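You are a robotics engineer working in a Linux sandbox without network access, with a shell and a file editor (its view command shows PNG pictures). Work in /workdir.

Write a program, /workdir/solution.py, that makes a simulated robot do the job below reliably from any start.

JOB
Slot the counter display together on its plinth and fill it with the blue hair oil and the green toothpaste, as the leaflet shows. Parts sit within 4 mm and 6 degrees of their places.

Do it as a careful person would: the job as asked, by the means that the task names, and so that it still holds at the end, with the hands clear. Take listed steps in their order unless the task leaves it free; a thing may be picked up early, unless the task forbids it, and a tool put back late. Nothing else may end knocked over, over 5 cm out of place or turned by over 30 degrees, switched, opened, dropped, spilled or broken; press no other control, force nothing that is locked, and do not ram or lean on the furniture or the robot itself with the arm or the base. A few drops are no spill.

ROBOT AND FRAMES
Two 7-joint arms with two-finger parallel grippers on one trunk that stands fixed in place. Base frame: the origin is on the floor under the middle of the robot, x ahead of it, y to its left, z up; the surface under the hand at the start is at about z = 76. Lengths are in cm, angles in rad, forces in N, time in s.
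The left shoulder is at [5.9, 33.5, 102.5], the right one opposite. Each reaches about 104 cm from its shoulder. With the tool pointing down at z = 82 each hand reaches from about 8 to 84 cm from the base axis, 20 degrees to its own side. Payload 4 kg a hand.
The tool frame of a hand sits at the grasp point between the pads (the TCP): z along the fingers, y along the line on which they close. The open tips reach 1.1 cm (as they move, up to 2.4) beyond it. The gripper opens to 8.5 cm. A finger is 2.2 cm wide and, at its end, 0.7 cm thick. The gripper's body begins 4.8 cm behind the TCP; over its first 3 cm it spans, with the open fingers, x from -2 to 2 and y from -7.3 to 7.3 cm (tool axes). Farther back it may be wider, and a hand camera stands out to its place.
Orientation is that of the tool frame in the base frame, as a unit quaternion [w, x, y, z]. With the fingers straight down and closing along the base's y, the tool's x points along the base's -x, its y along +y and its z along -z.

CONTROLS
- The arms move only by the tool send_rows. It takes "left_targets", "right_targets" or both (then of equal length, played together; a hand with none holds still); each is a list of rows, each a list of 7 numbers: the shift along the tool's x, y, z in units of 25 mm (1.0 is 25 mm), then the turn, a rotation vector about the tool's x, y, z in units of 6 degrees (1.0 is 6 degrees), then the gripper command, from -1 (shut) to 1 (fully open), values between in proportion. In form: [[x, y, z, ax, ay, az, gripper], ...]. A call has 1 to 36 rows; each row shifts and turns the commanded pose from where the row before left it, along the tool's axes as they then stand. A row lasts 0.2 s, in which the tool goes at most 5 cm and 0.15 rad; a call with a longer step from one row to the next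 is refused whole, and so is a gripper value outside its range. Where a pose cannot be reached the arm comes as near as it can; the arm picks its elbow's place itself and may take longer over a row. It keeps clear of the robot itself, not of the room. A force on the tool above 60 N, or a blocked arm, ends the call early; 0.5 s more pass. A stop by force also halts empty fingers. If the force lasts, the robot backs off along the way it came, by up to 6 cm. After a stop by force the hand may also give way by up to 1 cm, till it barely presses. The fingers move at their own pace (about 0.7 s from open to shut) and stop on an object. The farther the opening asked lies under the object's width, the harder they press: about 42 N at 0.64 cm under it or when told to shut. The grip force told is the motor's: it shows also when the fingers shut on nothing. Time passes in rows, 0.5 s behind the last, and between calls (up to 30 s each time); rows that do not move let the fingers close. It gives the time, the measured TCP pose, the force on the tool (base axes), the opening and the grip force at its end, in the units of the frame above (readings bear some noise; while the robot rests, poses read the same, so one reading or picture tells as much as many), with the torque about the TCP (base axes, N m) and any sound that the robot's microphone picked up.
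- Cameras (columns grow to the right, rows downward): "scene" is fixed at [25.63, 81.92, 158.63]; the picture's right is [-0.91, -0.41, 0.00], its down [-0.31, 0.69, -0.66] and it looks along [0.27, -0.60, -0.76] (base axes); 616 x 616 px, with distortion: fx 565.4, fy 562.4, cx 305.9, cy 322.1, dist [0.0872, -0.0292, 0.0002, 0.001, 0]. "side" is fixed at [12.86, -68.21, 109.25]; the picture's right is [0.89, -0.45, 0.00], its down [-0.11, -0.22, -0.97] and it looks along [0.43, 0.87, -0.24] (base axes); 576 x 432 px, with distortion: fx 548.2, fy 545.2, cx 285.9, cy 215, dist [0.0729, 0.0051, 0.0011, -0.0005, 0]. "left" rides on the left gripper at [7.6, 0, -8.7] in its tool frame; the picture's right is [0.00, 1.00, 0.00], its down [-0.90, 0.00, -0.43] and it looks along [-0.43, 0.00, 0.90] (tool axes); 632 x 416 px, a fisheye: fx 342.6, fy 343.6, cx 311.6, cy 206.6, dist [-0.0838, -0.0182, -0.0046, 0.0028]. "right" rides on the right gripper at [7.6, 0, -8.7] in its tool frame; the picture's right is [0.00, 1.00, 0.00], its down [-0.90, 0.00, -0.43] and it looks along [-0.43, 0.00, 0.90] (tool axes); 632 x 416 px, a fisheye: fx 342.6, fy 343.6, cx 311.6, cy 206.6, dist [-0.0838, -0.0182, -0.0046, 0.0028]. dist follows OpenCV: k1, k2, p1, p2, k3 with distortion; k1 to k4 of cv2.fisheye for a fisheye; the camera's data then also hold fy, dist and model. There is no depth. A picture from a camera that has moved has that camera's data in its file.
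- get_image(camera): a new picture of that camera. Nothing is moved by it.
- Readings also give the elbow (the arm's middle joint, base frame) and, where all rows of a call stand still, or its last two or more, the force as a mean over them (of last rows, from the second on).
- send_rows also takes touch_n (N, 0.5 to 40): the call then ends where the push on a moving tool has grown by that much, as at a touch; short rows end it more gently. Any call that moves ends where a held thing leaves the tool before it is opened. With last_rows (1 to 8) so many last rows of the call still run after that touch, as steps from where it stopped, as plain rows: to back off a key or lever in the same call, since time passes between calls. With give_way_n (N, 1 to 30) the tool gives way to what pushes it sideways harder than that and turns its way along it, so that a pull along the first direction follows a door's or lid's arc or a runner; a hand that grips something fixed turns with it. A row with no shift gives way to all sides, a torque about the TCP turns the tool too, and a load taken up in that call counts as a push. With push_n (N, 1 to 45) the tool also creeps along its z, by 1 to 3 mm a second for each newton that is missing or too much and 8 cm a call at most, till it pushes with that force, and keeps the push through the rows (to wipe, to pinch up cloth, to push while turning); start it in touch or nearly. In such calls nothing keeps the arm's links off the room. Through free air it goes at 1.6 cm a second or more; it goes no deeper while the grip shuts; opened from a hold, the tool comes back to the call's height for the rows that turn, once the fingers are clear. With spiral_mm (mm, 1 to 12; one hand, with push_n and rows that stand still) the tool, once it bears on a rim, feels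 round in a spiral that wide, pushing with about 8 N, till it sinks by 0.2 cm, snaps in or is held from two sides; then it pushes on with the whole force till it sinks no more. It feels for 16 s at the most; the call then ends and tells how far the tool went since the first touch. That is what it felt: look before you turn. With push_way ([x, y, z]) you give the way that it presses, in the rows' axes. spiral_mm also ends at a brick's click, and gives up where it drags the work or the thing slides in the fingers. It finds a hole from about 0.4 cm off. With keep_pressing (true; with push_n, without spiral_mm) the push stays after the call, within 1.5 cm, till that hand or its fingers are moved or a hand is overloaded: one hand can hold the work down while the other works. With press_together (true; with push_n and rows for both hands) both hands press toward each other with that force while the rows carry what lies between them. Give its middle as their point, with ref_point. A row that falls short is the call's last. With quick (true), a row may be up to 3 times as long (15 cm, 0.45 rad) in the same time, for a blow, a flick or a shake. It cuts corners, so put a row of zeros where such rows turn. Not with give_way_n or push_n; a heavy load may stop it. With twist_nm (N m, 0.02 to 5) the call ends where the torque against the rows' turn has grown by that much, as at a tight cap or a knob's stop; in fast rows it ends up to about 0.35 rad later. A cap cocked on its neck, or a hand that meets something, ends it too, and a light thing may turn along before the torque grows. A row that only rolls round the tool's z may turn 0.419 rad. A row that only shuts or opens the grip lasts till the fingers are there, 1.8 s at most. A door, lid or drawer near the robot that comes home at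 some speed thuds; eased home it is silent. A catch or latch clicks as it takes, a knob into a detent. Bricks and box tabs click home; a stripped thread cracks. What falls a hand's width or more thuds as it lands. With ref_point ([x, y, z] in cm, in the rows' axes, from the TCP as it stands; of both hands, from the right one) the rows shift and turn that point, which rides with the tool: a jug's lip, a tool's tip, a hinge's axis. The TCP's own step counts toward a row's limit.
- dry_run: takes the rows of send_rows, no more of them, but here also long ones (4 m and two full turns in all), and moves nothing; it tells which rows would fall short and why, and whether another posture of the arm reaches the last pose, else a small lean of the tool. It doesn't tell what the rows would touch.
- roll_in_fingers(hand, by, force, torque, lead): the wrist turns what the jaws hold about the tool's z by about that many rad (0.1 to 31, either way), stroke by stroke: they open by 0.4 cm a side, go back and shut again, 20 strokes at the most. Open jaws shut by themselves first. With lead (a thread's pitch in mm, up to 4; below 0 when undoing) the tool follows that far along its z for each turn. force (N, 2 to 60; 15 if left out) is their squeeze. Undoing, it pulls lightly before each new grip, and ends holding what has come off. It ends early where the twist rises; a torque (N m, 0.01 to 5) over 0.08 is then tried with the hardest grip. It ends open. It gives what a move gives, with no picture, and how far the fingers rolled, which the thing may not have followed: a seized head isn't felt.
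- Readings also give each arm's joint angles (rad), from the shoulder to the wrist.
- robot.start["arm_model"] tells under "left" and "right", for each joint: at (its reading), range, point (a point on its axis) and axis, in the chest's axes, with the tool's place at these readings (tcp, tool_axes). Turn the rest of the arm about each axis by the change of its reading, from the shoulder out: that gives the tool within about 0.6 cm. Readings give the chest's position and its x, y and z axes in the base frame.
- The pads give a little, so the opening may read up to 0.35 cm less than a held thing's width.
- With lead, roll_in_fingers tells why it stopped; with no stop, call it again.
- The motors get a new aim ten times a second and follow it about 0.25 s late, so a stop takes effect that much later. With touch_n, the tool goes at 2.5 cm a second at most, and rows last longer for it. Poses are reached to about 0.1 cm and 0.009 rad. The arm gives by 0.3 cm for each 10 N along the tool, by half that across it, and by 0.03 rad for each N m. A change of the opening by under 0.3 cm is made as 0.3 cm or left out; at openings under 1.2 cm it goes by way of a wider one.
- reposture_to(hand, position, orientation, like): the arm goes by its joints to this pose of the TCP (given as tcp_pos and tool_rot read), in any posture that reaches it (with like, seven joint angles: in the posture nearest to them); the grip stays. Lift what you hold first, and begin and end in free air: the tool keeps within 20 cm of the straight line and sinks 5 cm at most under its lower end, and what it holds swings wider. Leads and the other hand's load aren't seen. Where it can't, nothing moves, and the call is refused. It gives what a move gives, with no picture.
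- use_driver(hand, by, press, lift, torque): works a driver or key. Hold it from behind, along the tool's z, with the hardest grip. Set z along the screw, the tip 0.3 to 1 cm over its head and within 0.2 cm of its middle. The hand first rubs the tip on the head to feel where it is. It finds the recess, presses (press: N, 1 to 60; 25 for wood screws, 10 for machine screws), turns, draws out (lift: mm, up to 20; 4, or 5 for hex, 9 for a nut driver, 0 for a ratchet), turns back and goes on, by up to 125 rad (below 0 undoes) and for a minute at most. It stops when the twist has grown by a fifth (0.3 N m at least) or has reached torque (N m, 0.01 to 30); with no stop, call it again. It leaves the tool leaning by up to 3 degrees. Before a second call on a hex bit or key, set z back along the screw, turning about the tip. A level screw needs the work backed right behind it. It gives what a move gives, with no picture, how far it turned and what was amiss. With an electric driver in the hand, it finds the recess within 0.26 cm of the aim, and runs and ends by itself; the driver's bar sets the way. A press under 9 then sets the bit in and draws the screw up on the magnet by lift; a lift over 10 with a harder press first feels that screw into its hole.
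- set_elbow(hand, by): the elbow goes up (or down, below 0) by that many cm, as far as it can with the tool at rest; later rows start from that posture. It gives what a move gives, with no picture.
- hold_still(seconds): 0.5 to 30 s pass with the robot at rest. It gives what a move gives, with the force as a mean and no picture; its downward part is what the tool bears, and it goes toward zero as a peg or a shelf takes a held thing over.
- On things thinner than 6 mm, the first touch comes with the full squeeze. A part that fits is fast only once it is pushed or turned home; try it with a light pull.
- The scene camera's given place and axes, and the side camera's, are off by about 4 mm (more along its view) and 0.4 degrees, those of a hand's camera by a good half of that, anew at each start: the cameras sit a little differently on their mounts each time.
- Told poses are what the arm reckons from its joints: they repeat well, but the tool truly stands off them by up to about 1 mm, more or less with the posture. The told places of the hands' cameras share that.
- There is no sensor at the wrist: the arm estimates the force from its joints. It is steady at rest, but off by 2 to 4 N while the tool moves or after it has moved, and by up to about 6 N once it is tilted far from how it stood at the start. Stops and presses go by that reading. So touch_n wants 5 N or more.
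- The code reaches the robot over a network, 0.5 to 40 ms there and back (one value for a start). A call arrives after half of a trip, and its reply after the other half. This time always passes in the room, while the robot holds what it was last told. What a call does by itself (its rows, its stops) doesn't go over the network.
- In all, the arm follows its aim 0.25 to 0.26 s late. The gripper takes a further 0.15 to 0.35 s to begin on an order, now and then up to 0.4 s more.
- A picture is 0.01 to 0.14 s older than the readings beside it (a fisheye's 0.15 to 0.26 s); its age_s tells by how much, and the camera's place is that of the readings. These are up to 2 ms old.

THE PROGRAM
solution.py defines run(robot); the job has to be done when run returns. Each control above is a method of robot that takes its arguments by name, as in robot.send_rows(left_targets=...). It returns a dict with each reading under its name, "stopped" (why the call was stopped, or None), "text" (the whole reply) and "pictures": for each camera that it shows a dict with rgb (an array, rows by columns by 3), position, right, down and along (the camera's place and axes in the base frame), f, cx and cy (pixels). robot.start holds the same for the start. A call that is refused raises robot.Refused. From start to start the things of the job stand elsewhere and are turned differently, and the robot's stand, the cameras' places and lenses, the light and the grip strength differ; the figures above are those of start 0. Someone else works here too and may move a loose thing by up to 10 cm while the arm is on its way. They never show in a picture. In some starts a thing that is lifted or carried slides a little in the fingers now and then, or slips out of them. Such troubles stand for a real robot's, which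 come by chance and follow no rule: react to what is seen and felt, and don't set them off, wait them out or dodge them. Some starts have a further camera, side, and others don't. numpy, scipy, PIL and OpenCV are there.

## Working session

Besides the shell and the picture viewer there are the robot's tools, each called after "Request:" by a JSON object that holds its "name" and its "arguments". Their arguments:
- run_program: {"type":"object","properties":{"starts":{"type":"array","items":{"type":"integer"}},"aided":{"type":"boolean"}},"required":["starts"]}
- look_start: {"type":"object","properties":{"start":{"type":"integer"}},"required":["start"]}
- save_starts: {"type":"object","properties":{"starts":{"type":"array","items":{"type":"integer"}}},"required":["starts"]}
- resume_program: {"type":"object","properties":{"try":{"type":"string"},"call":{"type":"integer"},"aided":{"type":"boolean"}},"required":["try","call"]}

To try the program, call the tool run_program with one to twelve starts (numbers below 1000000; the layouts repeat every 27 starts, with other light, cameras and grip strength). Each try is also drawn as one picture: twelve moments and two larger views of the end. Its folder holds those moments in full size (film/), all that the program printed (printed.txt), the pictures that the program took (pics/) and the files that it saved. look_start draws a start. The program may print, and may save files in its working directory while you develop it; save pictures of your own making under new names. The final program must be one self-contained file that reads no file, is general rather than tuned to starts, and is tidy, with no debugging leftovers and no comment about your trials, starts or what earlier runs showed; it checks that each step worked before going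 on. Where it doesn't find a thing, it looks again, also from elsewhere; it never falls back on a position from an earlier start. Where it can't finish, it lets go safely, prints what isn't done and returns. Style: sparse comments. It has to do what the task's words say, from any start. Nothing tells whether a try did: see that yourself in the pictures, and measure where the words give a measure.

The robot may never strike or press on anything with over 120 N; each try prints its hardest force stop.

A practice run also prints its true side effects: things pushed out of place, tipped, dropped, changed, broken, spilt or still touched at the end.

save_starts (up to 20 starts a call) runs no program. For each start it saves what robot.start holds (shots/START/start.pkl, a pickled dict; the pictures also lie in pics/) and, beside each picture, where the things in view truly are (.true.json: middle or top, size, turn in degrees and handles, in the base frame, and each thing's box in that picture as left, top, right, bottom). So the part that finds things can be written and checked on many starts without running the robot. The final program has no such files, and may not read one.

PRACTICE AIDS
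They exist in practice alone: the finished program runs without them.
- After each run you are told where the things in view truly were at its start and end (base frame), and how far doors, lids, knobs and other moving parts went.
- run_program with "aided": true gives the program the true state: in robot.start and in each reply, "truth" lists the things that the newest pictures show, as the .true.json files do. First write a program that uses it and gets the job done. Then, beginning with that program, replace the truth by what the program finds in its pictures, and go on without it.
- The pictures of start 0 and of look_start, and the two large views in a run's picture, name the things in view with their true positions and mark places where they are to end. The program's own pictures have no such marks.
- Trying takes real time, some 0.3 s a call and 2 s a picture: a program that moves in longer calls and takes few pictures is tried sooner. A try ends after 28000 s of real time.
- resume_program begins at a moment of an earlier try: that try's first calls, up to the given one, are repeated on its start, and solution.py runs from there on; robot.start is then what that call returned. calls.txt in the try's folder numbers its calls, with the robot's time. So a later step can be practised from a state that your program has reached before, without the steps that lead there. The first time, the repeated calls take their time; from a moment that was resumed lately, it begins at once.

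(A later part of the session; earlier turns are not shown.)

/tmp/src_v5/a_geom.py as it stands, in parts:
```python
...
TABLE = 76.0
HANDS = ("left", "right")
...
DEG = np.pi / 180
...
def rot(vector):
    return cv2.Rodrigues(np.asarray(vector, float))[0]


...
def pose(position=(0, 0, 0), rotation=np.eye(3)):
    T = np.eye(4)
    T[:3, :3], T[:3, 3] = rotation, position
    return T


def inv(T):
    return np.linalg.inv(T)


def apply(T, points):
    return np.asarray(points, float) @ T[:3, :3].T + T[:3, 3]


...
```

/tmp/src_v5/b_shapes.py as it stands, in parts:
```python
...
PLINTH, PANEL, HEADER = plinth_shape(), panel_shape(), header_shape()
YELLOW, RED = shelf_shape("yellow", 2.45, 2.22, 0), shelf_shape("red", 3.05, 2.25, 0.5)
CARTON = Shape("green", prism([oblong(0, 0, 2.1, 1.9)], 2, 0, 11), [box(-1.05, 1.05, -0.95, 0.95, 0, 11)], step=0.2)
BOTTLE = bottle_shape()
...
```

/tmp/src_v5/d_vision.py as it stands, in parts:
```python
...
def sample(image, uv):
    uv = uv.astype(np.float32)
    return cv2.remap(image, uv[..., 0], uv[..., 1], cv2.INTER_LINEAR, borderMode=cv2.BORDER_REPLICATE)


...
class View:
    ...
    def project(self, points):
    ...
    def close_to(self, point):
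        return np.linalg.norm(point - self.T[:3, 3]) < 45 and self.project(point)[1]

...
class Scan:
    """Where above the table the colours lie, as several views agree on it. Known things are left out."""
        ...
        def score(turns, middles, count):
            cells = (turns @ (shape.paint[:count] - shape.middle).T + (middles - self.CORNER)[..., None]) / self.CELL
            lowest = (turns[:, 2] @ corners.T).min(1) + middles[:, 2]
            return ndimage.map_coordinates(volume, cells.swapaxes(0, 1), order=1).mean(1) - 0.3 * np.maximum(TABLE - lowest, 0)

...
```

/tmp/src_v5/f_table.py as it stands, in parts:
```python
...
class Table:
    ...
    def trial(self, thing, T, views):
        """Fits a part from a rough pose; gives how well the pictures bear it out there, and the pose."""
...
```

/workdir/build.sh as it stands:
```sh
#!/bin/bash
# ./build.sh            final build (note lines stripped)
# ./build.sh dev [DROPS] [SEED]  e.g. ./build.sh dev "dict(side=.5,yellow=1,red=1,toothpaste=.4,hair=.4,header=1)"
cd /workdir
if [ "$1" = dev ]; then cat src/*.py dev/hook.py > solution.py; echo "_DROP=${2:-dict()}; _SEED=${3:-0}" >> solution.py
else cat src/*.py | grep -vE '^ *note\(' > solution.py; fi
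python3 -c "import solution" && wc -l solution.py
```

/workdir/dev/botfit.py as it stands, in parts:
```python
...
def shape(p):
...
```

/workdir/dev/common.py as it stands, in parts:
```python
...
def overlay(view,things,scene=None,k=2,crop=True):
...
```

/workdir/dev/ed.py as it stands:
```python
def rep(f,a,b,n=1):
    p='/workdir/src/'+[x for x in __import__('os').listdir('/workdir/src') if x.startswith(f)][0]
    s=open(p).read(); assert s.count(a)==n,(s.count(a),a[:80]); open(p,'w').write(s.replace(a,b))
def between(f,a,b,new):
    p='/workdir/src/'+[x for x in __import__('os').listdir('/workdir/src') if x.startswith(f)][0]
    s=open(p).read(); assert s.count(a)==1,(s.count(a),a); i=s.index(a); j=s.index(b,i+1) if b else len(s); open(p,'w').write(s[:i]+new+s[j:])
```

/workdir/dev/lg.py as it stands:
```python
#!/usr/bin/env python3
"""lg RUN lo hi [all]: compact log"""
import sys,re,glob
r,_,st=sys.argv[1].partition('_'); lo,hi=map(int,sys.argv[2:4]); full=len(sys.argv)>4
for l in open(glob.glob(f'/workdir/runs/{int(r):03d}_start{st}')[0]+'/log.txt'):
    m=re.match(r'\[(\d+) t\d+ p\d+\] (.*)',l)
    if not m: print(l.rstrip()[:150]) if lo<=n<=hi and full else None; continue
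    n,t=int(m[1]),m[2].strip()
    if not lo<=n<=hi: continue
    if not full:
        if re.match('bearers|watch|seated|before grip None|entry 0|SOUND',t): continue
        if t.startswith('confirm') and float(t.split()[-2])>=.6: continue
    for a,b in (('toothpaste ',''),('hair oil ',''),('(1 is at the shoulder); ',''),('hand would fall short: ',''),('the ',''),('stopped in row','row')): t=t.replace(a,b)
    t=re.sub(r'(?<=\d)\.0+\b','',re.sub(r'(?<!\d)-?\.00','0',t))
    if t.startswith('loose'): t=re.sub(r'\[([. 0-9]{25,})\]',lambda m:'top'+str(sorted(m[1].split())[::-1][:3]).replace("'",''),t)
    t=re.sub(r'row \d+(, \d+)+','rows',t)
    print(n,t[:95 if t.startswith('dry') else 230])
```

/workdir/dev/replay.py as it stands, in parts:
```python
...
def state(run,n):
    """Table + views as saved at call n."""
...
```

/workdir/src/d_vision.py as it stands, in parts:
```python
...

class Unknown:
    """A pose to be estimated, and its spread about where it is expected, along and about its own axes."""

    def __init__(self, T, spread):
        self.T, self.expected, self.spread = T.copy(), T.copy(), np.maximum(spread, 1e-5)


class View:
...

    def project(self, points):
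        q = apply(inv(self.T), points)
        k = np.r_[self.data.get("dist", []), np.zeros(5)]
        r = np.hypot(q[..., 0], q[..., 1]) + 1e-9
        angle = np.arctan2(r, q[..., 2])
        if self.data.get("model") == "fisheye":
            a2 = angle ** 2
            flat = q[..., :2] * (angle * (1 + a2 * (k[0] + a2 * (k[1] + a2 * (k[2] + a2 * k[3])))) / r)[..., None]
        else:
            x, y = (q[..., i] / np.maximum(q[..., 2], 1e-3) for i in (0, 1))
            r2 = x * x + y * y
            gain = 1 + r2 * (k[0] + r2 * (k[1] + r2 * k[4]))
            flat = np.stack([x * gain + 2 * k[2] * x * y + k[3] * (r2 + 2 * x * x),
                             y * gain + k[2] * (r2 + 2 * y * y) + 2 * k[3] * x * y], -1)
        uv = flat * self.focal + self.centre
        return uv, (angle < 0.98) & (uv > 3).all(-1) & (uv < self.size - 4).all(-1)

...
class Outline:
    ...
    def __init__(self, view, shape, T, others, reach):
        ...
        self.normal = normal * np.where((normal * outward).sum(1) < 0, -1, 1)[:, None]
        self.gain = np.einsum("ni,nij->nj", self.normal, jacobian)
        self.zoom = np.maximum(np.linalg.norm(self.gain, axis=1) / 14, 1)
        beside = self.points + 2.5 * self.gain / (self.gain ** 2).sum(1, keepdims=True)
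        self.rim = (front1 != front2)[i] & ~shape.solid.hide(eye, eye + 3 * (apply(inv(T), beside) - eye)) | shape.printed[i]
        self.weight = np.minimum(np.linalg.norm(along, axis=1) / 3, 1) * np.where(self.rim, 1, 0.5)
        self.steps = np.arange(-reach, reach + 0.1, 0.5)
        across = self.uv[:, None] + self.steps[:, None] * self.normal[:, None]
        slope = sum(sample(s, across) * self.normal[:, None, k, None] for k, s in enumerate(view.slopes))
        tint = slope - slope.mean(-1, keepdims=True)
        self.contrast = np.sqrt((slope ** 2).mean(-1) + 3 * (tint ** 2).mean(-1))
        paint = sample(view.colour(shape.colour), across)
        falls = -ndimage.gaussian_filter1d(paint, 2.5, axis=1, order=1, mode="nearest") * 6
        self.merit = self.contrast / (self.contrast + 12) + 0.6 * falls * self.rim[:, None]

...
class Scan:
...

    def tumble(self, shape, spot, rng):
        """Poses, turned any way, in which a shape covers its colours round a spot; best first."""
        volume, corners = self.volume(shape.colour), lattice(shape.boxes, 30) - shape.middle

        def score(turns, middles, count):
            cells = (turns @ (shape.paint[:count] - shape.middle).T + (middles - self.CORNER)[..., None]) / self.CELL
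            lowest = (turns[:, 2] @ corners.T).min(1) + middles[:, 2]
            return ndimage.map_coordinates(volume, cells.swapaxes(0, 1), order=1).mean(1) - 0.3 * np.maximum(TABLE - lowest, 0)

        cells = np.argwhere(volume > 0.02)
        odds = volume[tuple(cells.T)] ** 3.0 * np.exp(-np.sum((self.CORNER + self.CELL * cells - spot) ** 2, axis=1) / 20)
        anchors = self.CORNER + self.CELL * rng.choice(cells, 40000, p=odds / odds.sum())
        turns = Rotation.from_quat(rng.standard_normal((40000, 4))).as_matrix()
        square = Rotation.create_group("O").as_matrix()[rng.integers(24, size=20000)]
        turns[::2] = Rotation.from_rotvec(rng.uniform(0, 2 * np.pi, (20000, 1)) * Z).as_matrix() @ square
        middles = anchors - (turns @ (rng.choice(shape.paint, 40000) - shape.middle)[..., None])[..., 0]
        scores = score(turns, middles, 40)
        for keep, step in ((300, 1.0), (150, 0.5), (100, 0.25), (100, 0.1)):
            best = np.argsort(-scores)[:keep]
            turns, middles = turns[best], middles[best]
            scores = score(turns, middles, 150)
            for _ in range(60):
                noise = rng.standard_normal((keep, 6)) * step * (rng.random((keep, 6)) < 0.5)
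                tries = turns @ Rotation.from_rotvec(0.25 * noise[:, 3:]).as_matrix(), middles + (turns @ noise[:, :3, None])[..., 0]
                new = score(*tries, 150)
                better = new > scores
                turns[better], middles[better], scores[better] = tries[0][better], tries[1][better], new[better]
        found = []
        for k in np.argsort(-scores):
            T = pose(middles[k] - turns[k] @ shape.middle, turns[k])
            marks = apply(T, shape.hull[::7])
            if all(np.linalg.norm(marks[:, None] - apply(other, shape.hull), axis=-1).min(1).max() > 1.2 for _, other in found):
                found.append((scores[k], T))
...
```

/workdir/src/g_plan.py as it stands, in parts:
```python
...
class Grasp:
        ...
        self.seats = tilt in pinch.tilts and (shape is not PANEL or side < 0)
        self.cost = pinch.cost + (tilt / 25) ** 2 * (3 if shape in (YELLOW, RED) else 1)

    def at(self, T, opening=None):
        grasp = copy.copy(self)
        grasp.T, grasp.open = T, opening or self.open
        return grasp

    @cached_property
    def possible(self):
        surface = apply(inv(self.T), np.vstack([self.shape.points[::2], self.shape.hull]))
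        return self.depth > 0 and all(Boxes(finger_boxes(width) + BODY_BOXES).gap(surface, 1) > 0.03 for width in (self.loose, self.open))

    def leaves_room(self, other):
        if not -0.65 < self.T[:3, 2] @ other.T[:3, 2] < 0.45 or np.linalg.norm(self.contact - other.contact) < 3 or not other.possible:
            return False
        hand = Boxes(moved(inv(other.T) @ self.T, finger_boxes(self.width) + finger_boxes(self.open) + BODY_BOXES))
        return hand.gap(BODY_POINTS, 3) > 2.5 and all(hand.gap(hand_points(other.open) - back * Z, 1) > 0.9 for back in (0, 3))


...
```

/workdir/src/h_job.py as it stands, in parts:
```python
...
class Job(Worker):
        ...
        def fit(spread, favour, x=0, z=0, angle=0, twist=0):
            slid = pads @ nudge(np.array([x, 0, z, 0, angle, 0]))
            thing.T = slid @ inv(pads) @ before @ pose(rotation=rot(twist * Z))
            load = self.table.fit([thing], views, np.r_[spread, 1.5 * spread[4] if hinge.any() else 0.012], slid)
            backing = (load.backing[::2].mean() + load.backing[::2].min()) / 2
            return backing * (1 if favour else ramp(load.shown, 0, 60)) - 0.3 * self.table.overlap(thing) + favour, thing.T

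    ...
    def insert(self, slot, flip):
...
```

Request:
{"name": "run_program", "arguments": {"starts": [17,20,9,14], "aided": true}}

```text
start 17: the program ran to its end; ended at 1144 s after 658 calls; force stops 0; side effects: cd oil0 on the floor; picture: runs/024_start17/film.png
truly, at the start (base frame, cm): display plinth middle [44.0, 23.3, 77.1], turned 93.0 degrees; blue side panel middle [51.3, 53.8, 84.8], turned -88.0 degrees; blue side panel middle [51.6, 45.8, 84.8], turned -88.0 degrees; red shelf middle [40.2, -4.8, 77.8], turned -81.0 degrees; yellow shelf middle [47.7, -3.6, 77.8], turned -81.0 degrees; header card middle [39.0, 51.7, 80.2], turned -93.0 degrees; blue hair oil bottle middle [58.2, 8.6, 81.8], turned -81.0 degrees; green toothpaste carton middle [64.2, 9.5, 82.1], turned -81.0 degrees; blue hair oil bottle middle [58.9, 3.8, 81.8], turned -81.0 degrees; green toothpaste carton middle [64.9, 4.7, 82.1], turned -81.0 degrees; blue hair oil bottle middle [59.7, -0.9, 81.8], turned -81.0 degrees; green toothpaste carton middle [65.6, 0.0, 82.1], turned -81.0 degrees; blue hair oil bottle middle [60.4, -5.7, 81.8], turned -81.0 degrees; green toothpaste carton middle [66.3, -4.8, 82.1], turned -81.0 degrees; blue hair oil bottle middle [61.1, -10.4, 81.8], turned -81.0 degrees; green toothpaste carton middle [67.0, -9.5, 82.1], turned -81.0 degrees
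truly, at the end (base frame, cm): display plinth middle [44.0, 23.3, 77.1], turned 93.0 degrees; blue side panel middle [43.3, 34.1, 84.8], turned -86.0 degrees; blue side panel middle [44.7, 12.5, 84.8], turned -86.0 degrees; red shelf middle [40.6, 23.0, 81.4], turned -87.0 degrees; yellow shelf middle [45.7, 23.4, 83.4], turned -86.0 degrees; header card middle [39.0, 51.7, 80.2], turned -93.0 degrees; blue hair oil bottle middle [7.0, 28.3, 0.9], turned -105.0 degrees; green toothpaste carton middle [45.2, 31.0, 83.7], turned -86.0 degrees; blue hair oil bottle middle [58.9, 3.8, 81.8], turned -81.0 degrees; green toothpaste carton middle [45.5, 27.1, 83.7], turned 94.0 degrees; blue hair oil bottle middle [59.7, -0.9, 81.8], turned -81.0 degrees; green toothpaste carton middle [45.6, 23.4, 83.7], turned -86.0 degrees; blue hair oil bottle middle [60.4, -5.7, 81.8], turned -81.0 degrees; green toothpaste carton middle [45.9, 19.6, 83.7], turned -86.0 degrees; blue hair oil bottle middle [61.1, -10.4, 81.8], turned -81.0 degrees; green toothpaste carton middle [46.2, 15.8, 83.7], turned -86.0 degrees
233: the toothpaste carton slipped out of the fingers
315: the toothpaste carton slipped out of the fingers
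511: the toothpaste carton slipped out of the fingers
617: the hair oil bottle slipped out of the fingers
630: could not find the hair oil bottle
643: could not find the hair oil bottle
656: could not find the hair oil bottle
EXC 
    note("TROUBLE", trouble)
    ~~~~^^^^^^^^^^^^^^^^^^^^
  File "solution.py", line 1951, in note
    if _TR.count(_TR[-1])>=3 and 'slipped' not in _TR[-1]: raise RuntimeError('3 times')
                                                           ^^^^^^^^^^^^^^^^^^^^^^^^^^^^^
RuntimeError: 3 times

Stopped: 3 times. Not in place: hair oil bottle, hair oil bottle, hair oil bottle, hair oil bottle, hair oil bottle, header card.
placed 9 worst [.14 1.00]

start 20: the program ran to its end; ended at 1482 s after 964 calls; force stops 0; side effects: none; picture: runs/024_start20/film.png
truly, at the start (base frame, cm): display plinth middle [46.8, 15.1, 77.1], turned -88.0 degrees; blue side panel middle [55.8, 43.8, 84.8], turned -61.0 degrees; blue side panel middle [59.6, 36.8, 84.8], turned -61.0 degrees; red shelf middle [46.4, -17.0, 77.8], turned -88.0 degrees; yellow shelf middle [54.0, -16.7, 77.8], turned -88.0 degrees; header card middle [41.4, 46.7, 80.2], turned -78.0 degrees; blue hair oil bottle middle [61.9, 1.2, 81.8], turned -85.0 degrees; green toothpaste carton middle [67.8, 1.7, 82.1], turned -85.0 degrees; blue hair oil bottle middle [62.3, -3.6, 81.8], turned -85.0 degrees; green toothpaste carton middle [68.3, -3.0, 82.1], turned -85.0 degrees; blue hair oil bottle middle [62.8, -8.4, 81.8], turned -85.0 degrees; green toothpaste carton middle [68.7, -7.8, 82.1], turned -85.0 degrees; blue hair oil bottle middle [63.2, -13.2, 81.8], turned -85.0 degrees; green toothpaste carton middle [69.2, -12.6, 82.1], turned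 -85.0 degrees; blue hair oil bottle middle [63.7, -17.9, 81.8], turned -85.0 degrees; green toothpaste carton middle [69.7, -17.4, 82.1], turned -85.0 degrees
truly, at the end (base frame, cm): display plinth middle [46.8, 15.1, 77.1], turned -88.0 degrees; blue side panel middle [46.4, 25.9, 84.8], turned -88.0 degrees; blue side panel middle [47.1, 4.3, 84.8], turned -88.0 degrees; red shelf middle [43.4, 14.9, 81.4], turned -89.0 degrees; yellow shelf middle [48.5, 15.1, 83.4], turned -88.0 degrees; header card middle [51.8, 15.1, 92.8], turned -89.0 degrees; blue hair oil bottle middle [43.3, 22.5, 83.4], turned -89.0 degrees; green toothpaste carton middle [48.3, 22.6, 83.7], turned -89.0 degrees; blue hair oil bottle middle [43.3, 18.8, 83.4], turned -90.0 degrees; green toothpaste carton middle [48.4, 18.8, 83.7], turned -88.0 degrees; blue hair oil bottle middle [43.4, 14.9, 83.4], turned 91.0 degrees; green toothpaste carton middle [48.4, 15.0, 83.7], turned 92.0 degrees; blue hair oil bottle middle [43.5, 11.2, 83.4], turned -88.0 degrees; green toothpaste carton middle [48.5, 11.4, 83.7], turned -88.0 degrees; blue hair oil bottle middle [43.6, 7.3, 83.4], turned -89.0 degrees; green toothpaste carton middle [48.8, 7.5, 83.7], turned -88.0 degrees
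247: the toothpaste carton slipped out of the fingers
373: the toothpaste carton slipped out of the fingers
454: the toothpaste carton slipped out of the fingers
677: the hair oil bottle slipped out of the fingers
755: the hair oil bottle slipped out of the fingers
placed 15 worst [.21 2.00]

start 9: the program ran to its end; ended at 1691 s after 899 calls; force stops 0; side effects: none; picture: runs/024_start9/film.png
truly, at the start (base frame, cm): display plinth middle [57.2, 20.8, 77.1], turned -80.0 degrees; blue side panel middle [60.4, 51.0, 84.8], turned -74.0 degrees; blue side panel middle [62.5, 43.3, 84.8], turned -74.0 degrees; red shelf middle [51.0, -8.7, 77.8], turned -94.0 degrees; yellow shelf middle [58.6, -9.2, 77.8], turned -94.0 degrees; header card middle [45.6, 49.5, 80.2], turned -80.0 degrees; blue hair oil bottle middle [66.7, -0.6, 81.8], turned -85.0 degrees; green toothpaste carton middle [72.7, -0.1, 82.1], turned -85.0 degrees; blue hair oil bottle middle [67.2, -5.4, 81.8], turned -85.0 degrees; green toothpaste carton middle [73.1, -4.9, 82.1], turned -85.0 degrees; blue hair oil bottle middle [67.6, -10.2, 81.8], turned -85.0 degrees; green toothpaste carton middle [73.6, -9.6, 82.1], turned -85.0 degrees; blue hair oil bottle middle [68.1, -15.0, 81.8], turned -85.0 degrees; green toothpaste carton middle [74.0, -14.4, 82.1], turned -85.0 degrees; blue hair oil bottle middle [68.5, -19.8, 81.8], turned -85.0 degrees; green toothpaste carton middle [74.5, -19.2, 82.1], turned -85.0 degrees
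truly, at the end (base frame, cm): display plinth middle [57.1, 20.7, 77.1], turned -80.0 degrees; blue side panel middle [55.3, 31.3, 84.8], turned -80.0 degrees; blue side panel middle [59.0, 10.1, 84.8], turned -80.0 degrees; red shelf middle [53.8, 20.1, 81.4], turned -80.0 degrees; yellow shelf middle [58.8, 21.0, 83.4], turned -80.0 degrees; header card middle [45.6, 49.5, 80.2], turned -80.0 degrees; blue hair oil bottle middle [52.5, 27.7, 83.4], turned -80.0 degrees; green toothpaste carton middle [57.5, 28.4, 83.7], turned -80.0 degrees; blue hair oil bottle middle [53.2, 23.9, 83.4], turned -80.0 degrees; green toothpaste carton middle [58.1, 24.7, 83.7], turned -79.0 degrees; blue hair oil bottle middle [53.9, 20.1, 83.4], turned -80.0 degrees; green toothpaste carton middle [58.8, 20.9, 83.7], turned 99.0 degrees; blue hair oil bottle middle [54.4, 16.4, 83.4], turned -80.0 degrees; green toothpaste carton middle [59.4, 17.3, 83.7], turned -81.0 degrees; blue hair oil bottle middle [71.5, -25.8, 78.8], turned -153.0 degrees; green toothpaste carton middle [60.1, 13.5, 83.7], turned -81.0 degrees
219: the toothpaste carton slipped out of the fingers
339: the toothpaste carton slipped out of the fingers
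456: the toothpaste carton slipped out of the fingers
795: the hair oil bottle slipped out of the fingers
829: could not find the hair oil bottle
863: could not find the hair oil bottle
897: could not find the hair oil bottle
EXC 
    note("TROUBLE", trouble)
    ~~~~^^^^^^^^^^^^^^^^^^^^
  File "solution.py", line 1951, in note
    if _TR.count(_TR[-1])>=3 and 'slipped' not in _TR[-1]: raise RuntimeError('3 times')
                                                           ^^^^^^^^^^^^^^^^^^^^^^^^^^^^^
RuntimeError: 3 times

Stopped: 3 times. Not in place: hair oil bottle, header card.
placed 13 worst [.16 1.00]

start 14: the program ran to its end; ended at 1614 s after 942 calls; force stops 0; side effects: none; picture: runs/024_start14/film.png
truly, at the start (base frame, cm): display plinth middle [45.4, 21.5, 77.1], turned 28.0 degrees; blue side panel middle [51.6, 56.3, 84.8], turned -73.0 degrees; blue side panel middle [53.9, 48.7, 84.8], turned -73.0 degrees; red shelf middle [42.5, -7.0, 77.8], turned -83.0 degrees; yellow shelf middle [50.1, -6.1, 77.8], turned -83.0 degrees; header card middle [38.2, 52.1, 80.2], turned -76.0 degrees; blue hair oil bottle middle [60.2, 2.5, 81.8], turned -89.0 degrees; green toothpaste carton middle [66.2, 2.6, 82.1], turned -89.0 degrees; blue hair oil bottle middle [60.3, -2.3, 81.8], turned -89.0 degrees; green toothpaste carton middle [66.3, -2.2, 82.1], turned -89.0 degrees; blue hair oil bottle middle [60.4, -7.1, 81.8], turned -89.0 degrees; green toothpaste carton middle [66.4, -7.0, 82.1], turned -89.0 degrees; blue hair oil bottle middle [60.5, -11.9, 81.8], turned -89.0 degrees; green toothpaste carton middle [66.5, -11.8, 82.1], turned -89.0 degrees; blue hair oil bottle middle [60.7, -16.7, 81.8], turned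 -89.0 degrees; green toothpaste carton middle [66.7, -16.6, 82.1], turned -89.0 degrees
truly, at the end (base frame, cm): display plinth middle [45.4, 21.5, 77.1], turned 28.0 degrees; blue side panel middle [55.0, 26.6, 84.8], turned -152.0 degrees; blue side panel middle [35.8, 16.5, 84.8], turned -152.0 degrees; red shelf middle [43.8, 24.5, 81.4], turned -152.0 degrees; yellow shelf middle [46.2, 20.0, 83.4], turned 28.0 degrees; header card middle [47.8, 17.1, 92.8], turned -152.0 degrees; blue hair oil bottle middle [50.5, 28.1, 83.4], turned -153.0 degrees; green toothpaste carton middle [52.9, 23.5, 83.7], turned -152.0 degrees; blue hair oil bottle middle [47.1, 26.2, 83.4], turned -152.0 degrees; green toothpaste carton middle [49.6, 21.9, 83.7], turned -152.0 degrees; blue hair oil bottle middle [43.7, 24.5, 83.4], turned 28.0 degrees; green toothpaste carton middle [46.3, 20.0, 83.7], turned -152.0 degrees; blue hair oil bottle middle [40.5, 22.8, 83.4], turned 28.0 degrees; green toothpaste carton middle [42.8, 18.3, 83.7], turned -152.0 degrees; blue hair oil bottle middle [37.1, 20.9, 83.4], turned 27.0 degrees; green toothpaste carton middle [39.4, 16.4, 83.7], turned -151.0 degrees
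231: the toothpaste carton slipped out of the fingers
425: the toothpaste carton slipped out of the fingers
507: the toothpaste carton slipped out of the fingers
540: no arm can bring the toothpaste carton to its place
767: the hair oil bottle slipped out of the fingers
placed 15 worst [.13 1.00]
```

```bash
cd /workdir && python3 dev/lg.py 24_9 785 865 | grep -v " dry " | cut -c1-170; python3 dev/lg.py 24_17 605 620 | cut -c1-170; cat > /tmp/t.py <<'E'
import sys; sys.path.insert(0,'/workdir/dev')
from replay import *
s=state('24_9',829); s=state('24_9',max(n for n in [int(f.split('_')[-1][:-4]) for f in glob.glob('/workdir/runs/024_start9/state_*')] if n<829)); ims=[]
for v in s['views']:
    uv=v.project(np.array([71.5,-25.8,78.8]))[0].astype(int); im=overlay(v,[s['thing']],s['tb'].scene,2,False)
    if v.name in HANDS: im=im[::-1,::-1]
    ims.append(np.pad(im,((140,140),(140,140),(0,0)))[2*uv[1]:2*uv[1]+280,2*uv[0]:2*uv[0]+280])
ims+=[0*ims[0]]*(-len(ims)%4); Image.fromarray(np.vstack([np.hstack(ims[i:i+4]) for i in range(0,len(ims),4)])).save('/tmp/o.png')
E
python3 /tmp/t.py
```

```text
787 gripped 1.48 27.30 [-1.10 -1.10 -.40] | T 68.5 -19.8 81.9 y-85 t0 d[.07 .06 -.02] 0.6
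794 FORCED DROP bottle 3 17
794 travel right [55.08 12.14 97.33] dropped
795 TROUBLE bottle slipped out of fingers
809 spot [69.50 -21.50 81]
813 spot [69.50 -22 81]
813 loose [69.50 -22 81] [.29 .28 .28] [.34 .34 .34] | T 71.5 -25.8 78.8 y-153 t113 d[-1.92 3.30 1.60] -79.5 myt144
817 spot [69.50 -22 81]
817 loose [69.50 -22 81] [.30 .30 .29] [.41 .41 .40] | T 71.5 -25.8 78.8 y-153 t113 d[-2.56 1.38 4.62] -0.2 myt35
821 spot [69 -22 81]
821 loose [69 -22 81] [.34 .31 .31] [.39 .38 .37] | T 71.5 -25.8 78.8 y-153 t113 d[-2.14 3.57 1.51] -8.3 myt142
825 spot [69 -22 81]
825 loose [69 -22 81] [.34 .33 .33] [.39 .36 .36] | T 71.5 -25.8 78.8 y-153 t113 d[-2.02 3.41 1.69] 3.1 myt47
829 spot [69 -22 81]
829 loose [69 -22 81] [.41 .37 .35] [.34 .32 .30] | T 71.5 -25.8 78.8 y-153 t113 d[-2.12 3.39 2.45] 84.1 myt152
829 TROUBLE could not find bottle
843 spot [69.50 -22 81]
847 spot [69.50 -22 81]
847 loose [69.50 -22 81] [.29 .28 .28] [.40 .40 .40] | T 71.5 -25.8 78.8 y-153 t113 d[-2.20 3.13 3.43] 5.6 myt12
851 spot [69.50 -22 81]
851 loose [69.50 -22 81] [.30 .30 .29] [.43 .42 .41] | T 71.5 -25.8 78.8 y-153 t113 d[-2.63 1.43 4.51] -4.1 myt35
855 spot [69.50 -22 81]
855 loose [69.50 -22 81] [.33 .31 .31] [.36 .36 .35] | T 71.5 -25.8 78.8 y-153 t113 d[-2.58 3.92 2.62] 2.2 myt40
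859 spot [69.50 -22 81]
859 loose [69.50 -22 81] [.34 .33 .33] [.38 .38 .37] | T 71.5 -25.8 78.8 y-153 t113 d[-2.04 3.52 1.63] 5.7 myt41
863 spot [69.50 -22 81]
863 loose [69.50 -22 81] [.36 .35 .35] [.38 .35 .35] | T 71.5 -25.8 78.8 y-153 t113 d[-1.97 3.42 1.65] 1.6 myt47
863 TROUBLE could not find bottle
609 gripped 1.47 24.70 [-.90 -.20 1.30] | T 58.2 8.5 81.9 y-81 t0 d[.08 .10 .11] -0.5
616 FORCED DROP bottle 14 23
616 travel left [40.14 30.59 95.79] dropped
617 TROUBLE bottle slipped out of fingersTraceback (most recent call last):
  File "/tmp/t.py", line 8, in <module>
    ims+=[0*ims[0]]*(-len(ims)%4); Image.fromarray(np.vstack([np.hstack(ims[i:i+4]) for i in range(0,len(ims),4)])).save('/tmp/o.png')
                                                              ~~~~~~~~~^^^^^^^^^^^^
    return _nx.concatenate(arrs, 1, dtype=dtype, casting=casting)
           ~~~~~~~~~~~~~~~^^^^^^^^^^^^^^^^^^^^^^^^^^^^^^^^^^^^^^^
ValueError: all the input array dimensions except for the concatenation axis must match exactly, but along dimension 0, the array at index 0 has size 280 and the array at index 1 has size 272
```

View /tmp/o.png

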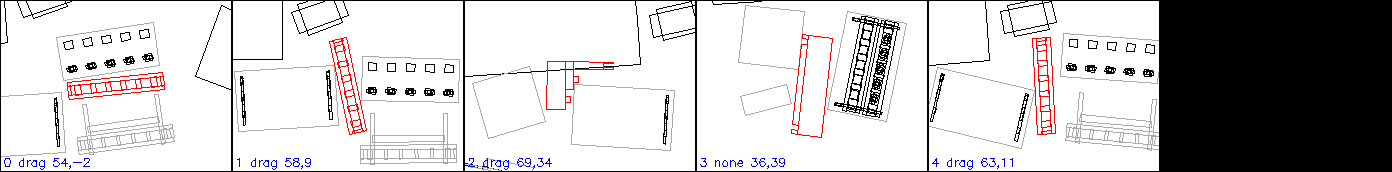

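```bash
cd /workdir && cat > dev/crop.py <<'E'
"""crop RUN N x y z: views of state N round a point"""
import sys; sys.path.insert(0,'/workdir/dev')
from replay import *
def crops(s,p,things=None):
    ims=[]
    for v in s['views']:
        uv,ok=v.project(np.array(p,float)); im=overlay(v,things or [s['thing']],s['tb'].scene,2,False)
        if v.name in HANDS: im=im[::-1,::-1]
        if ok: ims.append(cv2.getRectSubPix(np.ascontiguousarray(im),(280,280),tuple(map(float,2*uv))))
    ims+=[0*ims[0]]*(-len(ims)%4); Image.fromarray(np.vstack([np.hstack(ims[i:i+4]) for i in range(0,len(ims),4)])).save('/tmp/o.png')
if __name__=='__main__': crops(state(sys.argv[1],int(sys.argv[2])),sys.argv[3:6])
E
python3 dev/crop.py 24_9 825 71.5 -25.8 78.8
```

```text
(no output)
```

View /tmp/o.png

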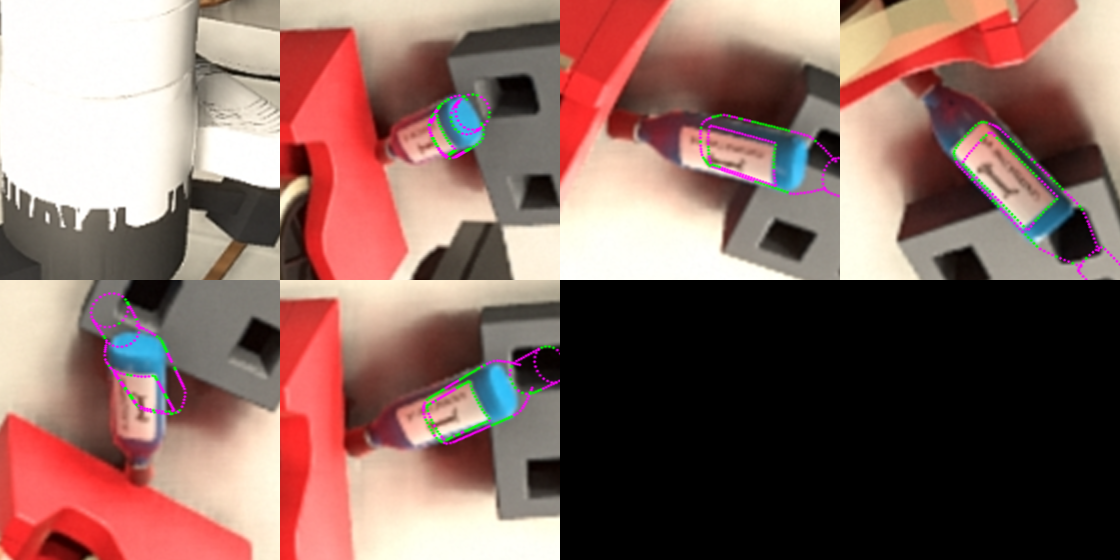

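```bash
cd /workdir && cat dev/loose.py; cat > /tmp/e.py <<'E'
import sys; sys.path.insert(0,'/workdir/dev')
from ed import *
rep('d','''class Unknown:''','''def contrast(slope):
    tint = slope - slope.mean(-1, keepdims=True)
    return np.sqrt((slope ** 2).mean(-1) + 3 * (tint ** 2).mean(-1))


class Unknown:''')
rep('d','''        slope = sum(sample(s, across) * self.normal[:, None, k, None] for k, s in enumerate(view.slopes))
        tint = slope - slope.mean(-1, keepdims=True)
        self.contrast = np.sqrt((slope ** 2).mean(-1) + 3 * (tint ** 2).mean(-1))
''','''        self.contrast = contrast(sum(sample(s, across) * self.normal[:, None, k, None] for k, s in enumerate(view.slopes)))
''')
rep('d','''    def project(self, points):''','''    @cached_property
    def edge_distance(self):
        """For each of twelve directions, how far each pixel is from an edge that runs that way."""
        ways = [np.array([-np.sin(a), np.cos(a)], np.float32) for a in np.arange(12) * np.pi / 12]
        layers = np.array([contrast(x * self.slopes[0] + y * self.slopes[1]) for x, y in ways])
        pixels, least = np.dstack(np.meshgrid(*map(np.arange, self.size))), np.maximum(0.96 * layers.max(0), 4)
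        plain = [layer < np.max([least, sample(layer, pixels + way), sample(layer, pixels - way)], 0) for layer, way in zip(layers, ways)]
        return np.array([cv2.distanceTransform(np.uint8(layer), cv2.DIST_L2, 3) for layer in plain])

    def project(self, points):''')
rep('d','''    def tumble(self, shape, spot, rng):
        """Poses, turned any way, in which a shape covers its colours round a spot; best first."""
''','''    def edges(self, shape, turns, middles, within):
        """For many poses at once, the share of a shape's outline that lies within so many pixels of edges."""
        some = slice(None, None, len(shape.points) // 400 + 1)
        points, along, n1, n2 = shape.points[some] - shape.middle, shape.along[some], shape.n1[some], shape.n2[some]
        hits, counts = np.zeros((2, len(turns)))
        for view, (depth, _) in zip(self.views, self.casts):
            if view.close_to(middles.mean(0)):
                eyes = np.float32((view.T[:3, 3] - middles)[:, None] @ turns)[:, 0]
                front1, front2 = (eyes @ np.float32(n.T) > np.float32(points * n).sum(1) for n in (n1, n2))
                k, i = np.nonzero((front1 != front2) | (shape.printed[some] & front1))
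                at, way = (np.einsum("nij,nj->ni", turns[k], v[i]) for v in (points, along))
                uv, seen = view.project(at + middles[k])
                seen &= np.linalg.norm(eyes[k] - points[i], axis=1) < view.at(depth, uv) + 1
                dx, dy = (view.project(at + middles[k] + way)[0] - uv).T
                u, v = np.clip(np.round(uv), 0, view.size - 1).astype(int).T
                distance = view.edge_distance[np.round(np.arctan2(dy, dx) * 12 / np.pi).astype(int) % 12, v, u]
                hits += np.bincount(k, np.hypot(dx, dy) * np.where(seen, np.exp(-distance / within), 0.3), len(turns))
                counts += np.bincount(k, np.hypot(dx, dy), len(turns))
        return hits / (counts + 30)

    def tumble(self, shape, spot, rng, by_edges):
        """Poses, turned any way, in which a shape covers its colours round a spot; best first."""
''')
rep('d','''            return ndimage.map_coordinates(volume, cells.swapaxes(0, 1), order=1).mean(1) - 0.3 * np.maximum(TABLE - lowest, 0)
''','''            cover = ndimage.map_coordinates(volume, cells.swapaxes(0, 1), order=1).mean(1) - 0.3 * np.maximum(TABLE - lowest, 0)
            return 0.3 * cover + self.edges(shape, turns, middles, 1.5 + 4 * step) if by_edges else cover
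''')
rep('d','def score(turns, middles, count):','def score(turns, middles, count, step):')
rep('d','scores = score(turns, middles, 40)','scores = score(turns, middles, 40, 1)')
rep('d','scores = score(turns, middles, 150)','scores = score(turns, middles, 150, step)')
rep('d','new = score(*tries, 150)','new = score(*tries, 150, step)')
E
python3 /tmp/e.py; cat > /tmp/t.py <<'E'
import sys,time; sys.path.insert(0,'/workdir/dev')
from replay import *
for n in (813,817,825):
    s=state('24_9',n); tb,th=s['tb'],s['thing']; th.T=None; sc=Scan(s['views'],tb.scene+tb.clutter); t=time.time()
    f=sc.tumble(th.shape,s['spot'],tb.rng,True); print(n,time.time()-t)
    for w,T in f[:3]:
        print('  ',round(w,3),apply(T,th.shape.middle),np.arccos(T[2,2])/DEG,tb.trial(th,T,s['views'])[0],th.middle)
E
python3 /tmp/t.py
```

```text
exec(open('/workdir/dev/replay.py').read())
import time
def err(shape,T,t):
    d=np.linalg.norm(apply(T,shape.middle)-t['centre']); best=999
    syms={CARTON:[rot(a*np.pi*X)@rot(b*np.pi/2*Z) for a in (0,1) for b in range(4)],PANEL:[np.eye(3)],BOTTLE:[rot(b*np.pi*Z) for b in (0,1)],HEADER:[rot(b*np.pi*Z) for b in (0,1)]}.get(shape,[rot(a*np.pi*X)@rot(b*np.pi*Z) for a in (0,1) for b in (0,1)])
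    for S in syms:
        R=T[:3,:3]@S; best=min(best,np.hypot(np.arccos(np.clip(R[2,2],-1,1))/DEG-t['tilt'],wrap(heading(R[:,0])-t['yaw']*DEG)/DEG*np.hypot(*R[:2,0])))
    return d,best
def cases(args):
    for a in args:
        run,_,ns=a.partition(':'); r,_,st=run.partition('_')
        ns=[int(x) for x in ns.split(',')] if ns else sorted(int(f.split('_')[-1][:-4]) for f in glob.glob(f'/workdir/runs/{int(r):03d}_start{st}/state_*.pkl'))
        for n in ns:
            s=state(run,n)
            if s['spot'] is not None: yield run,n,s
if __name__=='__main__':
    got={}; seen={}
    def note(*a,**k): got.update(k,a=a)
    for run,n,s in cases(sys.argv[1:]):
        tb,th,vs=s['tb'],s['thing'],s['views']; th.T=None; t0=time.time()
        ts=[t for t in things_of(vs[-1]) if NAMES[t['name']] is th.shape and not any(o.T is not None and o.shape is th.shape and np.linalg.norm(o.middle-t['centre'])<.7 for o in tb.parts)]
        if not ts: print(run,n,'no truth'); continue
        t=min(ts,key=lambda t:np.linalg.norm(t['centre']-s['spot'])); key=(run,*np.round(t['centre'])); seen[key]=seen.get(key,0)+1
        if seen[key]>2 and ':' not in sys.argv[1]: continue
        scan=Scan(vs,tb.scene+tb.clutter); sup=tb.find_loose(th,scan,s['spot'])
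        es=[(f,err(th.shape,T,t)) for f,T in got['fits']]
        print(run,n,SN[th.shape],len(vs),t['centre'],t['tilt'],f'sup {sup:.2f} err %.2f %.0f'%err(th.shape,th.T,t),'wrong %.2f'%max([0]+[f for f,(d,a) in es if d>.6 or a>15]),f'{time.time()-t0:.0f}s',flush=True)
        if len(sys.argv)==2 and ':' in sys.argv[1]: row([overlay(v,[th],tb.scene,k=3) for v in vs if v.name in HANDS])
813 13.821669816970825
   0.547 [ 71.291 -25.888  79.172] 110.00113861288659 0.9114239416351686 [ 71.448 -25.801  78.837]
   0.493 [ 70.434 -25.945  80.4  ] 98.37418185573146 0.8216893146349735 [ 71.378 -25.901  79.009]
   0.475 [ 69.648 -22.979  80.362] 74.59177163190081 0.5491202813925902 [ 69.654 -22.834  80.337]
817 15.993551015853882
   0.496 [ 71.302 -25.733  79.148] 112.18248206239912 0.8871661256316653 [ 71.47  -25.808  78.881]
   0.485 [ 71.079 -26.184  79.576] 99.37937532796005 0.8817183495570279 [ 71.46  -25.828  78.904]
   0.459 [ 69.682 -22.728  80.334] 70.5458235200191 0.5679673616306711 [ 69.667 -22.832  80.353]
825 23.910054445266724
   0.599 [ 71.384 -25.83   78.928] 112.02641593099084 0.8736466386714671 [ 71.42  -25.799  78.857]
   0.521 [ 69.604 -22.81   80.417] 65.50816842113687 0.5731911500792687 [ 69.631 -22.798  80.337]
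   0.487 [ 69.67  -23.045  80.237] 82.21180265062749 0.5553761489233886 [ 69.66  -22.837  80.327]
```

```bash
cd /workdir && cat > /tmp/e.py <<'E'
import sys; sys.path.insert(0,'/workdir/dev')
from ed import *
between('f','        guesses = [T for T in places','        if shape in (YELLOW, RED) and thing.T[2, 2] < 0','''        fits = [self.trial(thing, T, views) for T in places if np.linalg.norm(apply(T, shape.hull) - spot, axis=1).min() < 2.5]
        rolls = {CARTON: range(0, 90, 30), BOTTLE: range(0, 180, 45)}.get(shape, [0])
        pivot = pose({BOTTLE: 4.3 * Z}.get(shape, shape.middle))
        for by_edges in (False, True):
            found = scan.tumble(shape, spot, self.rng, by_edges)
            guesses = [T @ pivot @ pose(rotation=rot(end * X) @ rot(roll * DEG * Z)) @ inv(pivot) for score, T in found[:3]
                       for roll in rolls for end in (0, np.pi)[:1 + (shape in (BOTTLE, HEADER))] if score > 0.8 * found[0][0]]
            fits = sorted(fits + [self.trial(thing, T, views) for T in guesses], key=lambda fit: -fit[0])
            fits += [self.trial(thing, T @ pose(shift * shape.axis), views) for _, T in fits[:2] for shift in (-2.6, -1.3, 0, 1.3, 2.6)]
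            support, thing.T = max(fits, key=lambda fit: fit[0])
            if support > 0.82:
                break
''')
E
python3 /tmp/e.py; export OMP_NUM_THREADS=1; (timeout 560 python3 dev/loose.py 24_9 24_14 24_20 16_21 > /tmp/a.txt 2>&1 & timeout 560 python3 dev/loose.py 12_8 12_11 12_19 12_24 16_22 > /tmp/b.txt 2>&1; wait); cat /tmp/a.txt /tmp/b.txt | sed 's/\[.*\]//'
```

```text
24_9 236 carton 5  0 sup 0.89 err 0.08 1 wrong 0.63 8s
24_9 357 carton 5  141 sup 0.87 err 0.16 0 wrong 0.64 41s
24_9 473 carton 5  90 sup 0.89 err 0.09 0 wrong 0.59 8s
24_9 813 bottle 5  113 sup 0.91 err 0.07 1 wrong 0.73 29s
24_9 817 bottle 6  113 sup 0.89 err 0.09 1 wrong 0.71 34s
24_14 248 carton 5  77 sup 0.85 err 0.16 1 wrong 0.50 7s
24_14 442 carton 5  87 sup 0.89 err 0.18 0 wrong 0.69 6s
24_14 524 carton 5  90 sup 0.87 err 0.14 0 wrong 0.61 7s
24_14 558 carton 5  90 sup 0.95 err 0.13 0 wrong 0.70 7s
24_14 784 bottle 5  80 sup 0.79 err 0.12 1 wrong 0.57 24s
24_20 264 carton 5  0 sup 0.94 err 0.15 0 wrong 0.59 8s
24_20 392 carton 5  110 sup 0.84 err 0.09 1 wrong 0.62 7s
24_20 472 carton 5  90 sup 0.86 err 0.05 0 wrong 0.63 5s
24_20 694 bottle 5  0 sup 0.84 err 0.02 1 wrong 0.67 6s
24_20 772 bottle 5  83 sup 0.88 err 0.17 1 wrong 0.61 9s
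16_21 240 carton 5  90 sup 0.69 err 0.13 0 wrong 0.54 37s
16_21 280 carton 5  90 sup 0.90 err 0.14 0 wrong 0.66 8s
16_21 354 carton 5  90 sup 0.82 err 0.10 0 wrong 0.68 8s
16_21 452 carton 5  0 sup 0.90 err 0.10 1 wrong 0.54 8s
16_21 562 carton 5  90 sup 0.79 err 0.09 1 wrong 0.61 37s
16_21 886 bottle 5  84 sup 0.85 err 0.10 0 wrong 0.49 8s
12_11 145 panel 5  90 sup 0.95 err 0.10 0 wrong 0.42 9s
12_19 127 panel 5  90 sup 0.87 err 0.20 0 wrong 0.57 8s
12_19 282 red 5  176 sup 0.84 err 0.07 1 wrong 0.69 9s
12_19 407 carton 5  0 sup 0.89 err 0.14 1 wrong 0.51 9s
12_19 861 header 5  0 sup 0.90 err 0.20 1 wrong 0.81 10s
12_24 82 panel 5  85 sup 0.87 err 0.14 1 wrong 0.42 10s
12_24 199 panel 5  90 sup 0.92 err 0.12 1 wrong 0.48 9s
12_24 329 yellow 5  0 sup 0.94 err 0.13 1 wrong 0.78 10s
12_24 810 header 5  0 sup 0.91 err 0.14 0 wrong 0.83 13s
16_22 364 carton 5  90 sup 0.92 err 0.12 1 wrong 0.70 7s
16_22 567 bottle 5  76 sup 0.89 err 0.10 1 wrong 0.55 9s
16_22 710 bottle 5  90 sup 0.89 err 0.07 0 wrong 0.65 12s
16_22 907 bottle 5  0 sup 0.92 err 0.08 1 wrong 0.67 11s
```

```bash
cd /workdir; for f in runs/*/log.txt; do grep -A3 "left the tool" $f | grep -hE "TROUBLE" | sed "s|^|${f:5:12} |" | cut -c1-70; done | sort -u -k2,2 | sort; grep -l "left the tool" runs/*/calls.txt | tr '\n' ' '; cat > /tmp/t.py <<'E'
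import sys,time; sys.path.insert(0,'/workdir/dev')
from replay import *
ims=[]
for run,n in (('12_19',282),('12_24',329)):
    s=state(run,n); th=s['thing']; y,x=np.mgrid[-2.6:2.6:.02,-12.4:12.4:.02]
    for v in s['views']:
        if v.name in HANDS: ims.append(np.uint8(sample(np.float32(v.data['rgb']),v.project(apply(th.T,np.dstack([x,y,0*x+.5])))[0])))
Image.fromarray(np.vstack(ims)).resize((930,len(ims)*195)).save('/tmp/o.png')
E
python3 /tmp/t.py
```

```text
010_start3/l [345 t531 p59] TROUBLE the toothpaste carton slipped out 
011_start6/l [451 t738 p86] TROUBLE the toothpaste carton slipped out 
014_start53/ [490 t723 p98] TROUBLE the hair oil bottle slipped out of
014_start53/ [590 t880 p115] TROUBLE the header card slipped out of th
016_start21/ [433 t678 p100] TROUBLE the toothpaste carton slipped out
016_start21/ [666 t1157 p150] TROUBLE the toothpaste carton slipped ou
017_start20/ [185 t279 p46] TROUBLE the red shelf slipped out of the f
017_start20/ [330 t486 p88] TROUBLE the toothpaste carton slipped out 
```

View /tmp/o.png

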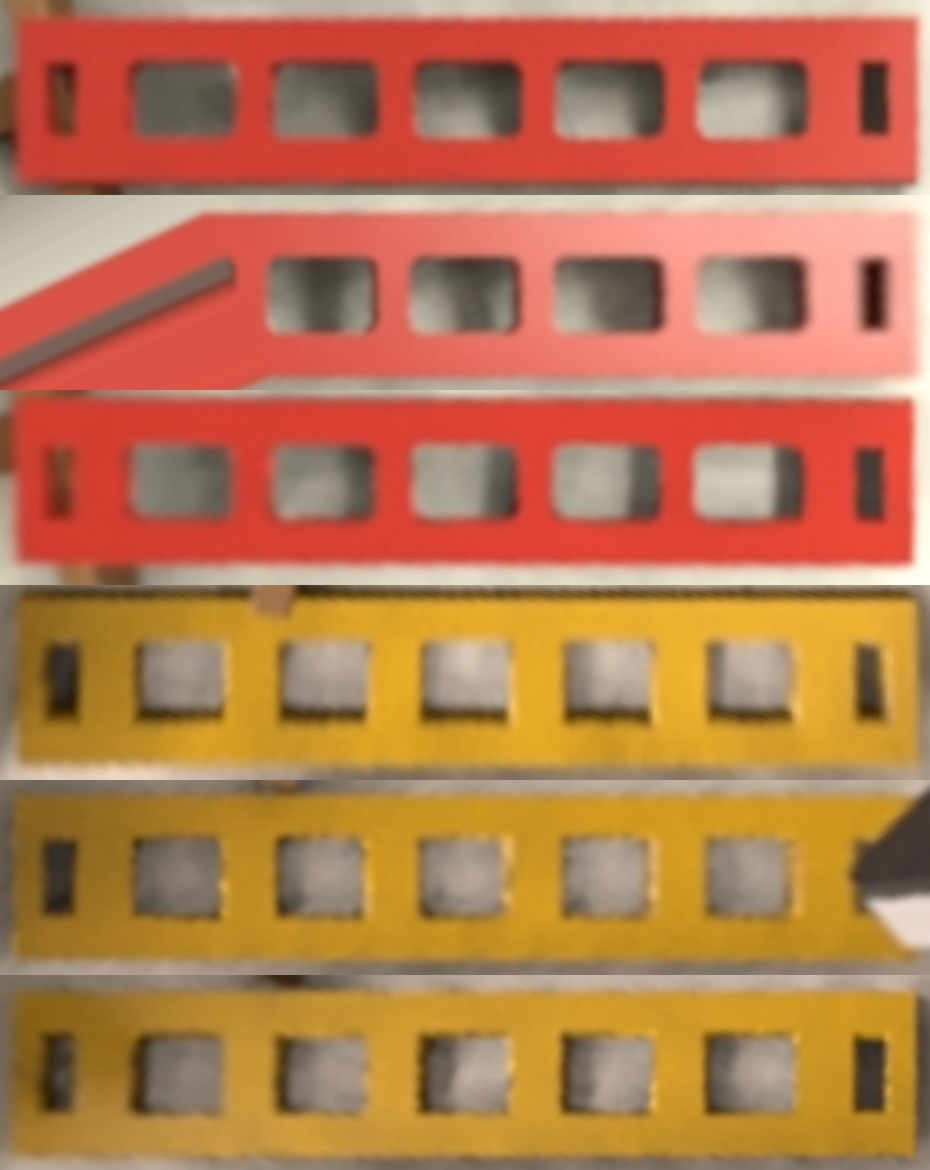

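```bash
cd /workdir && ./build.sh dev "dict(side=.5,yellow=1,red=1,header=1)"
```

```text
2044 solution.py
```

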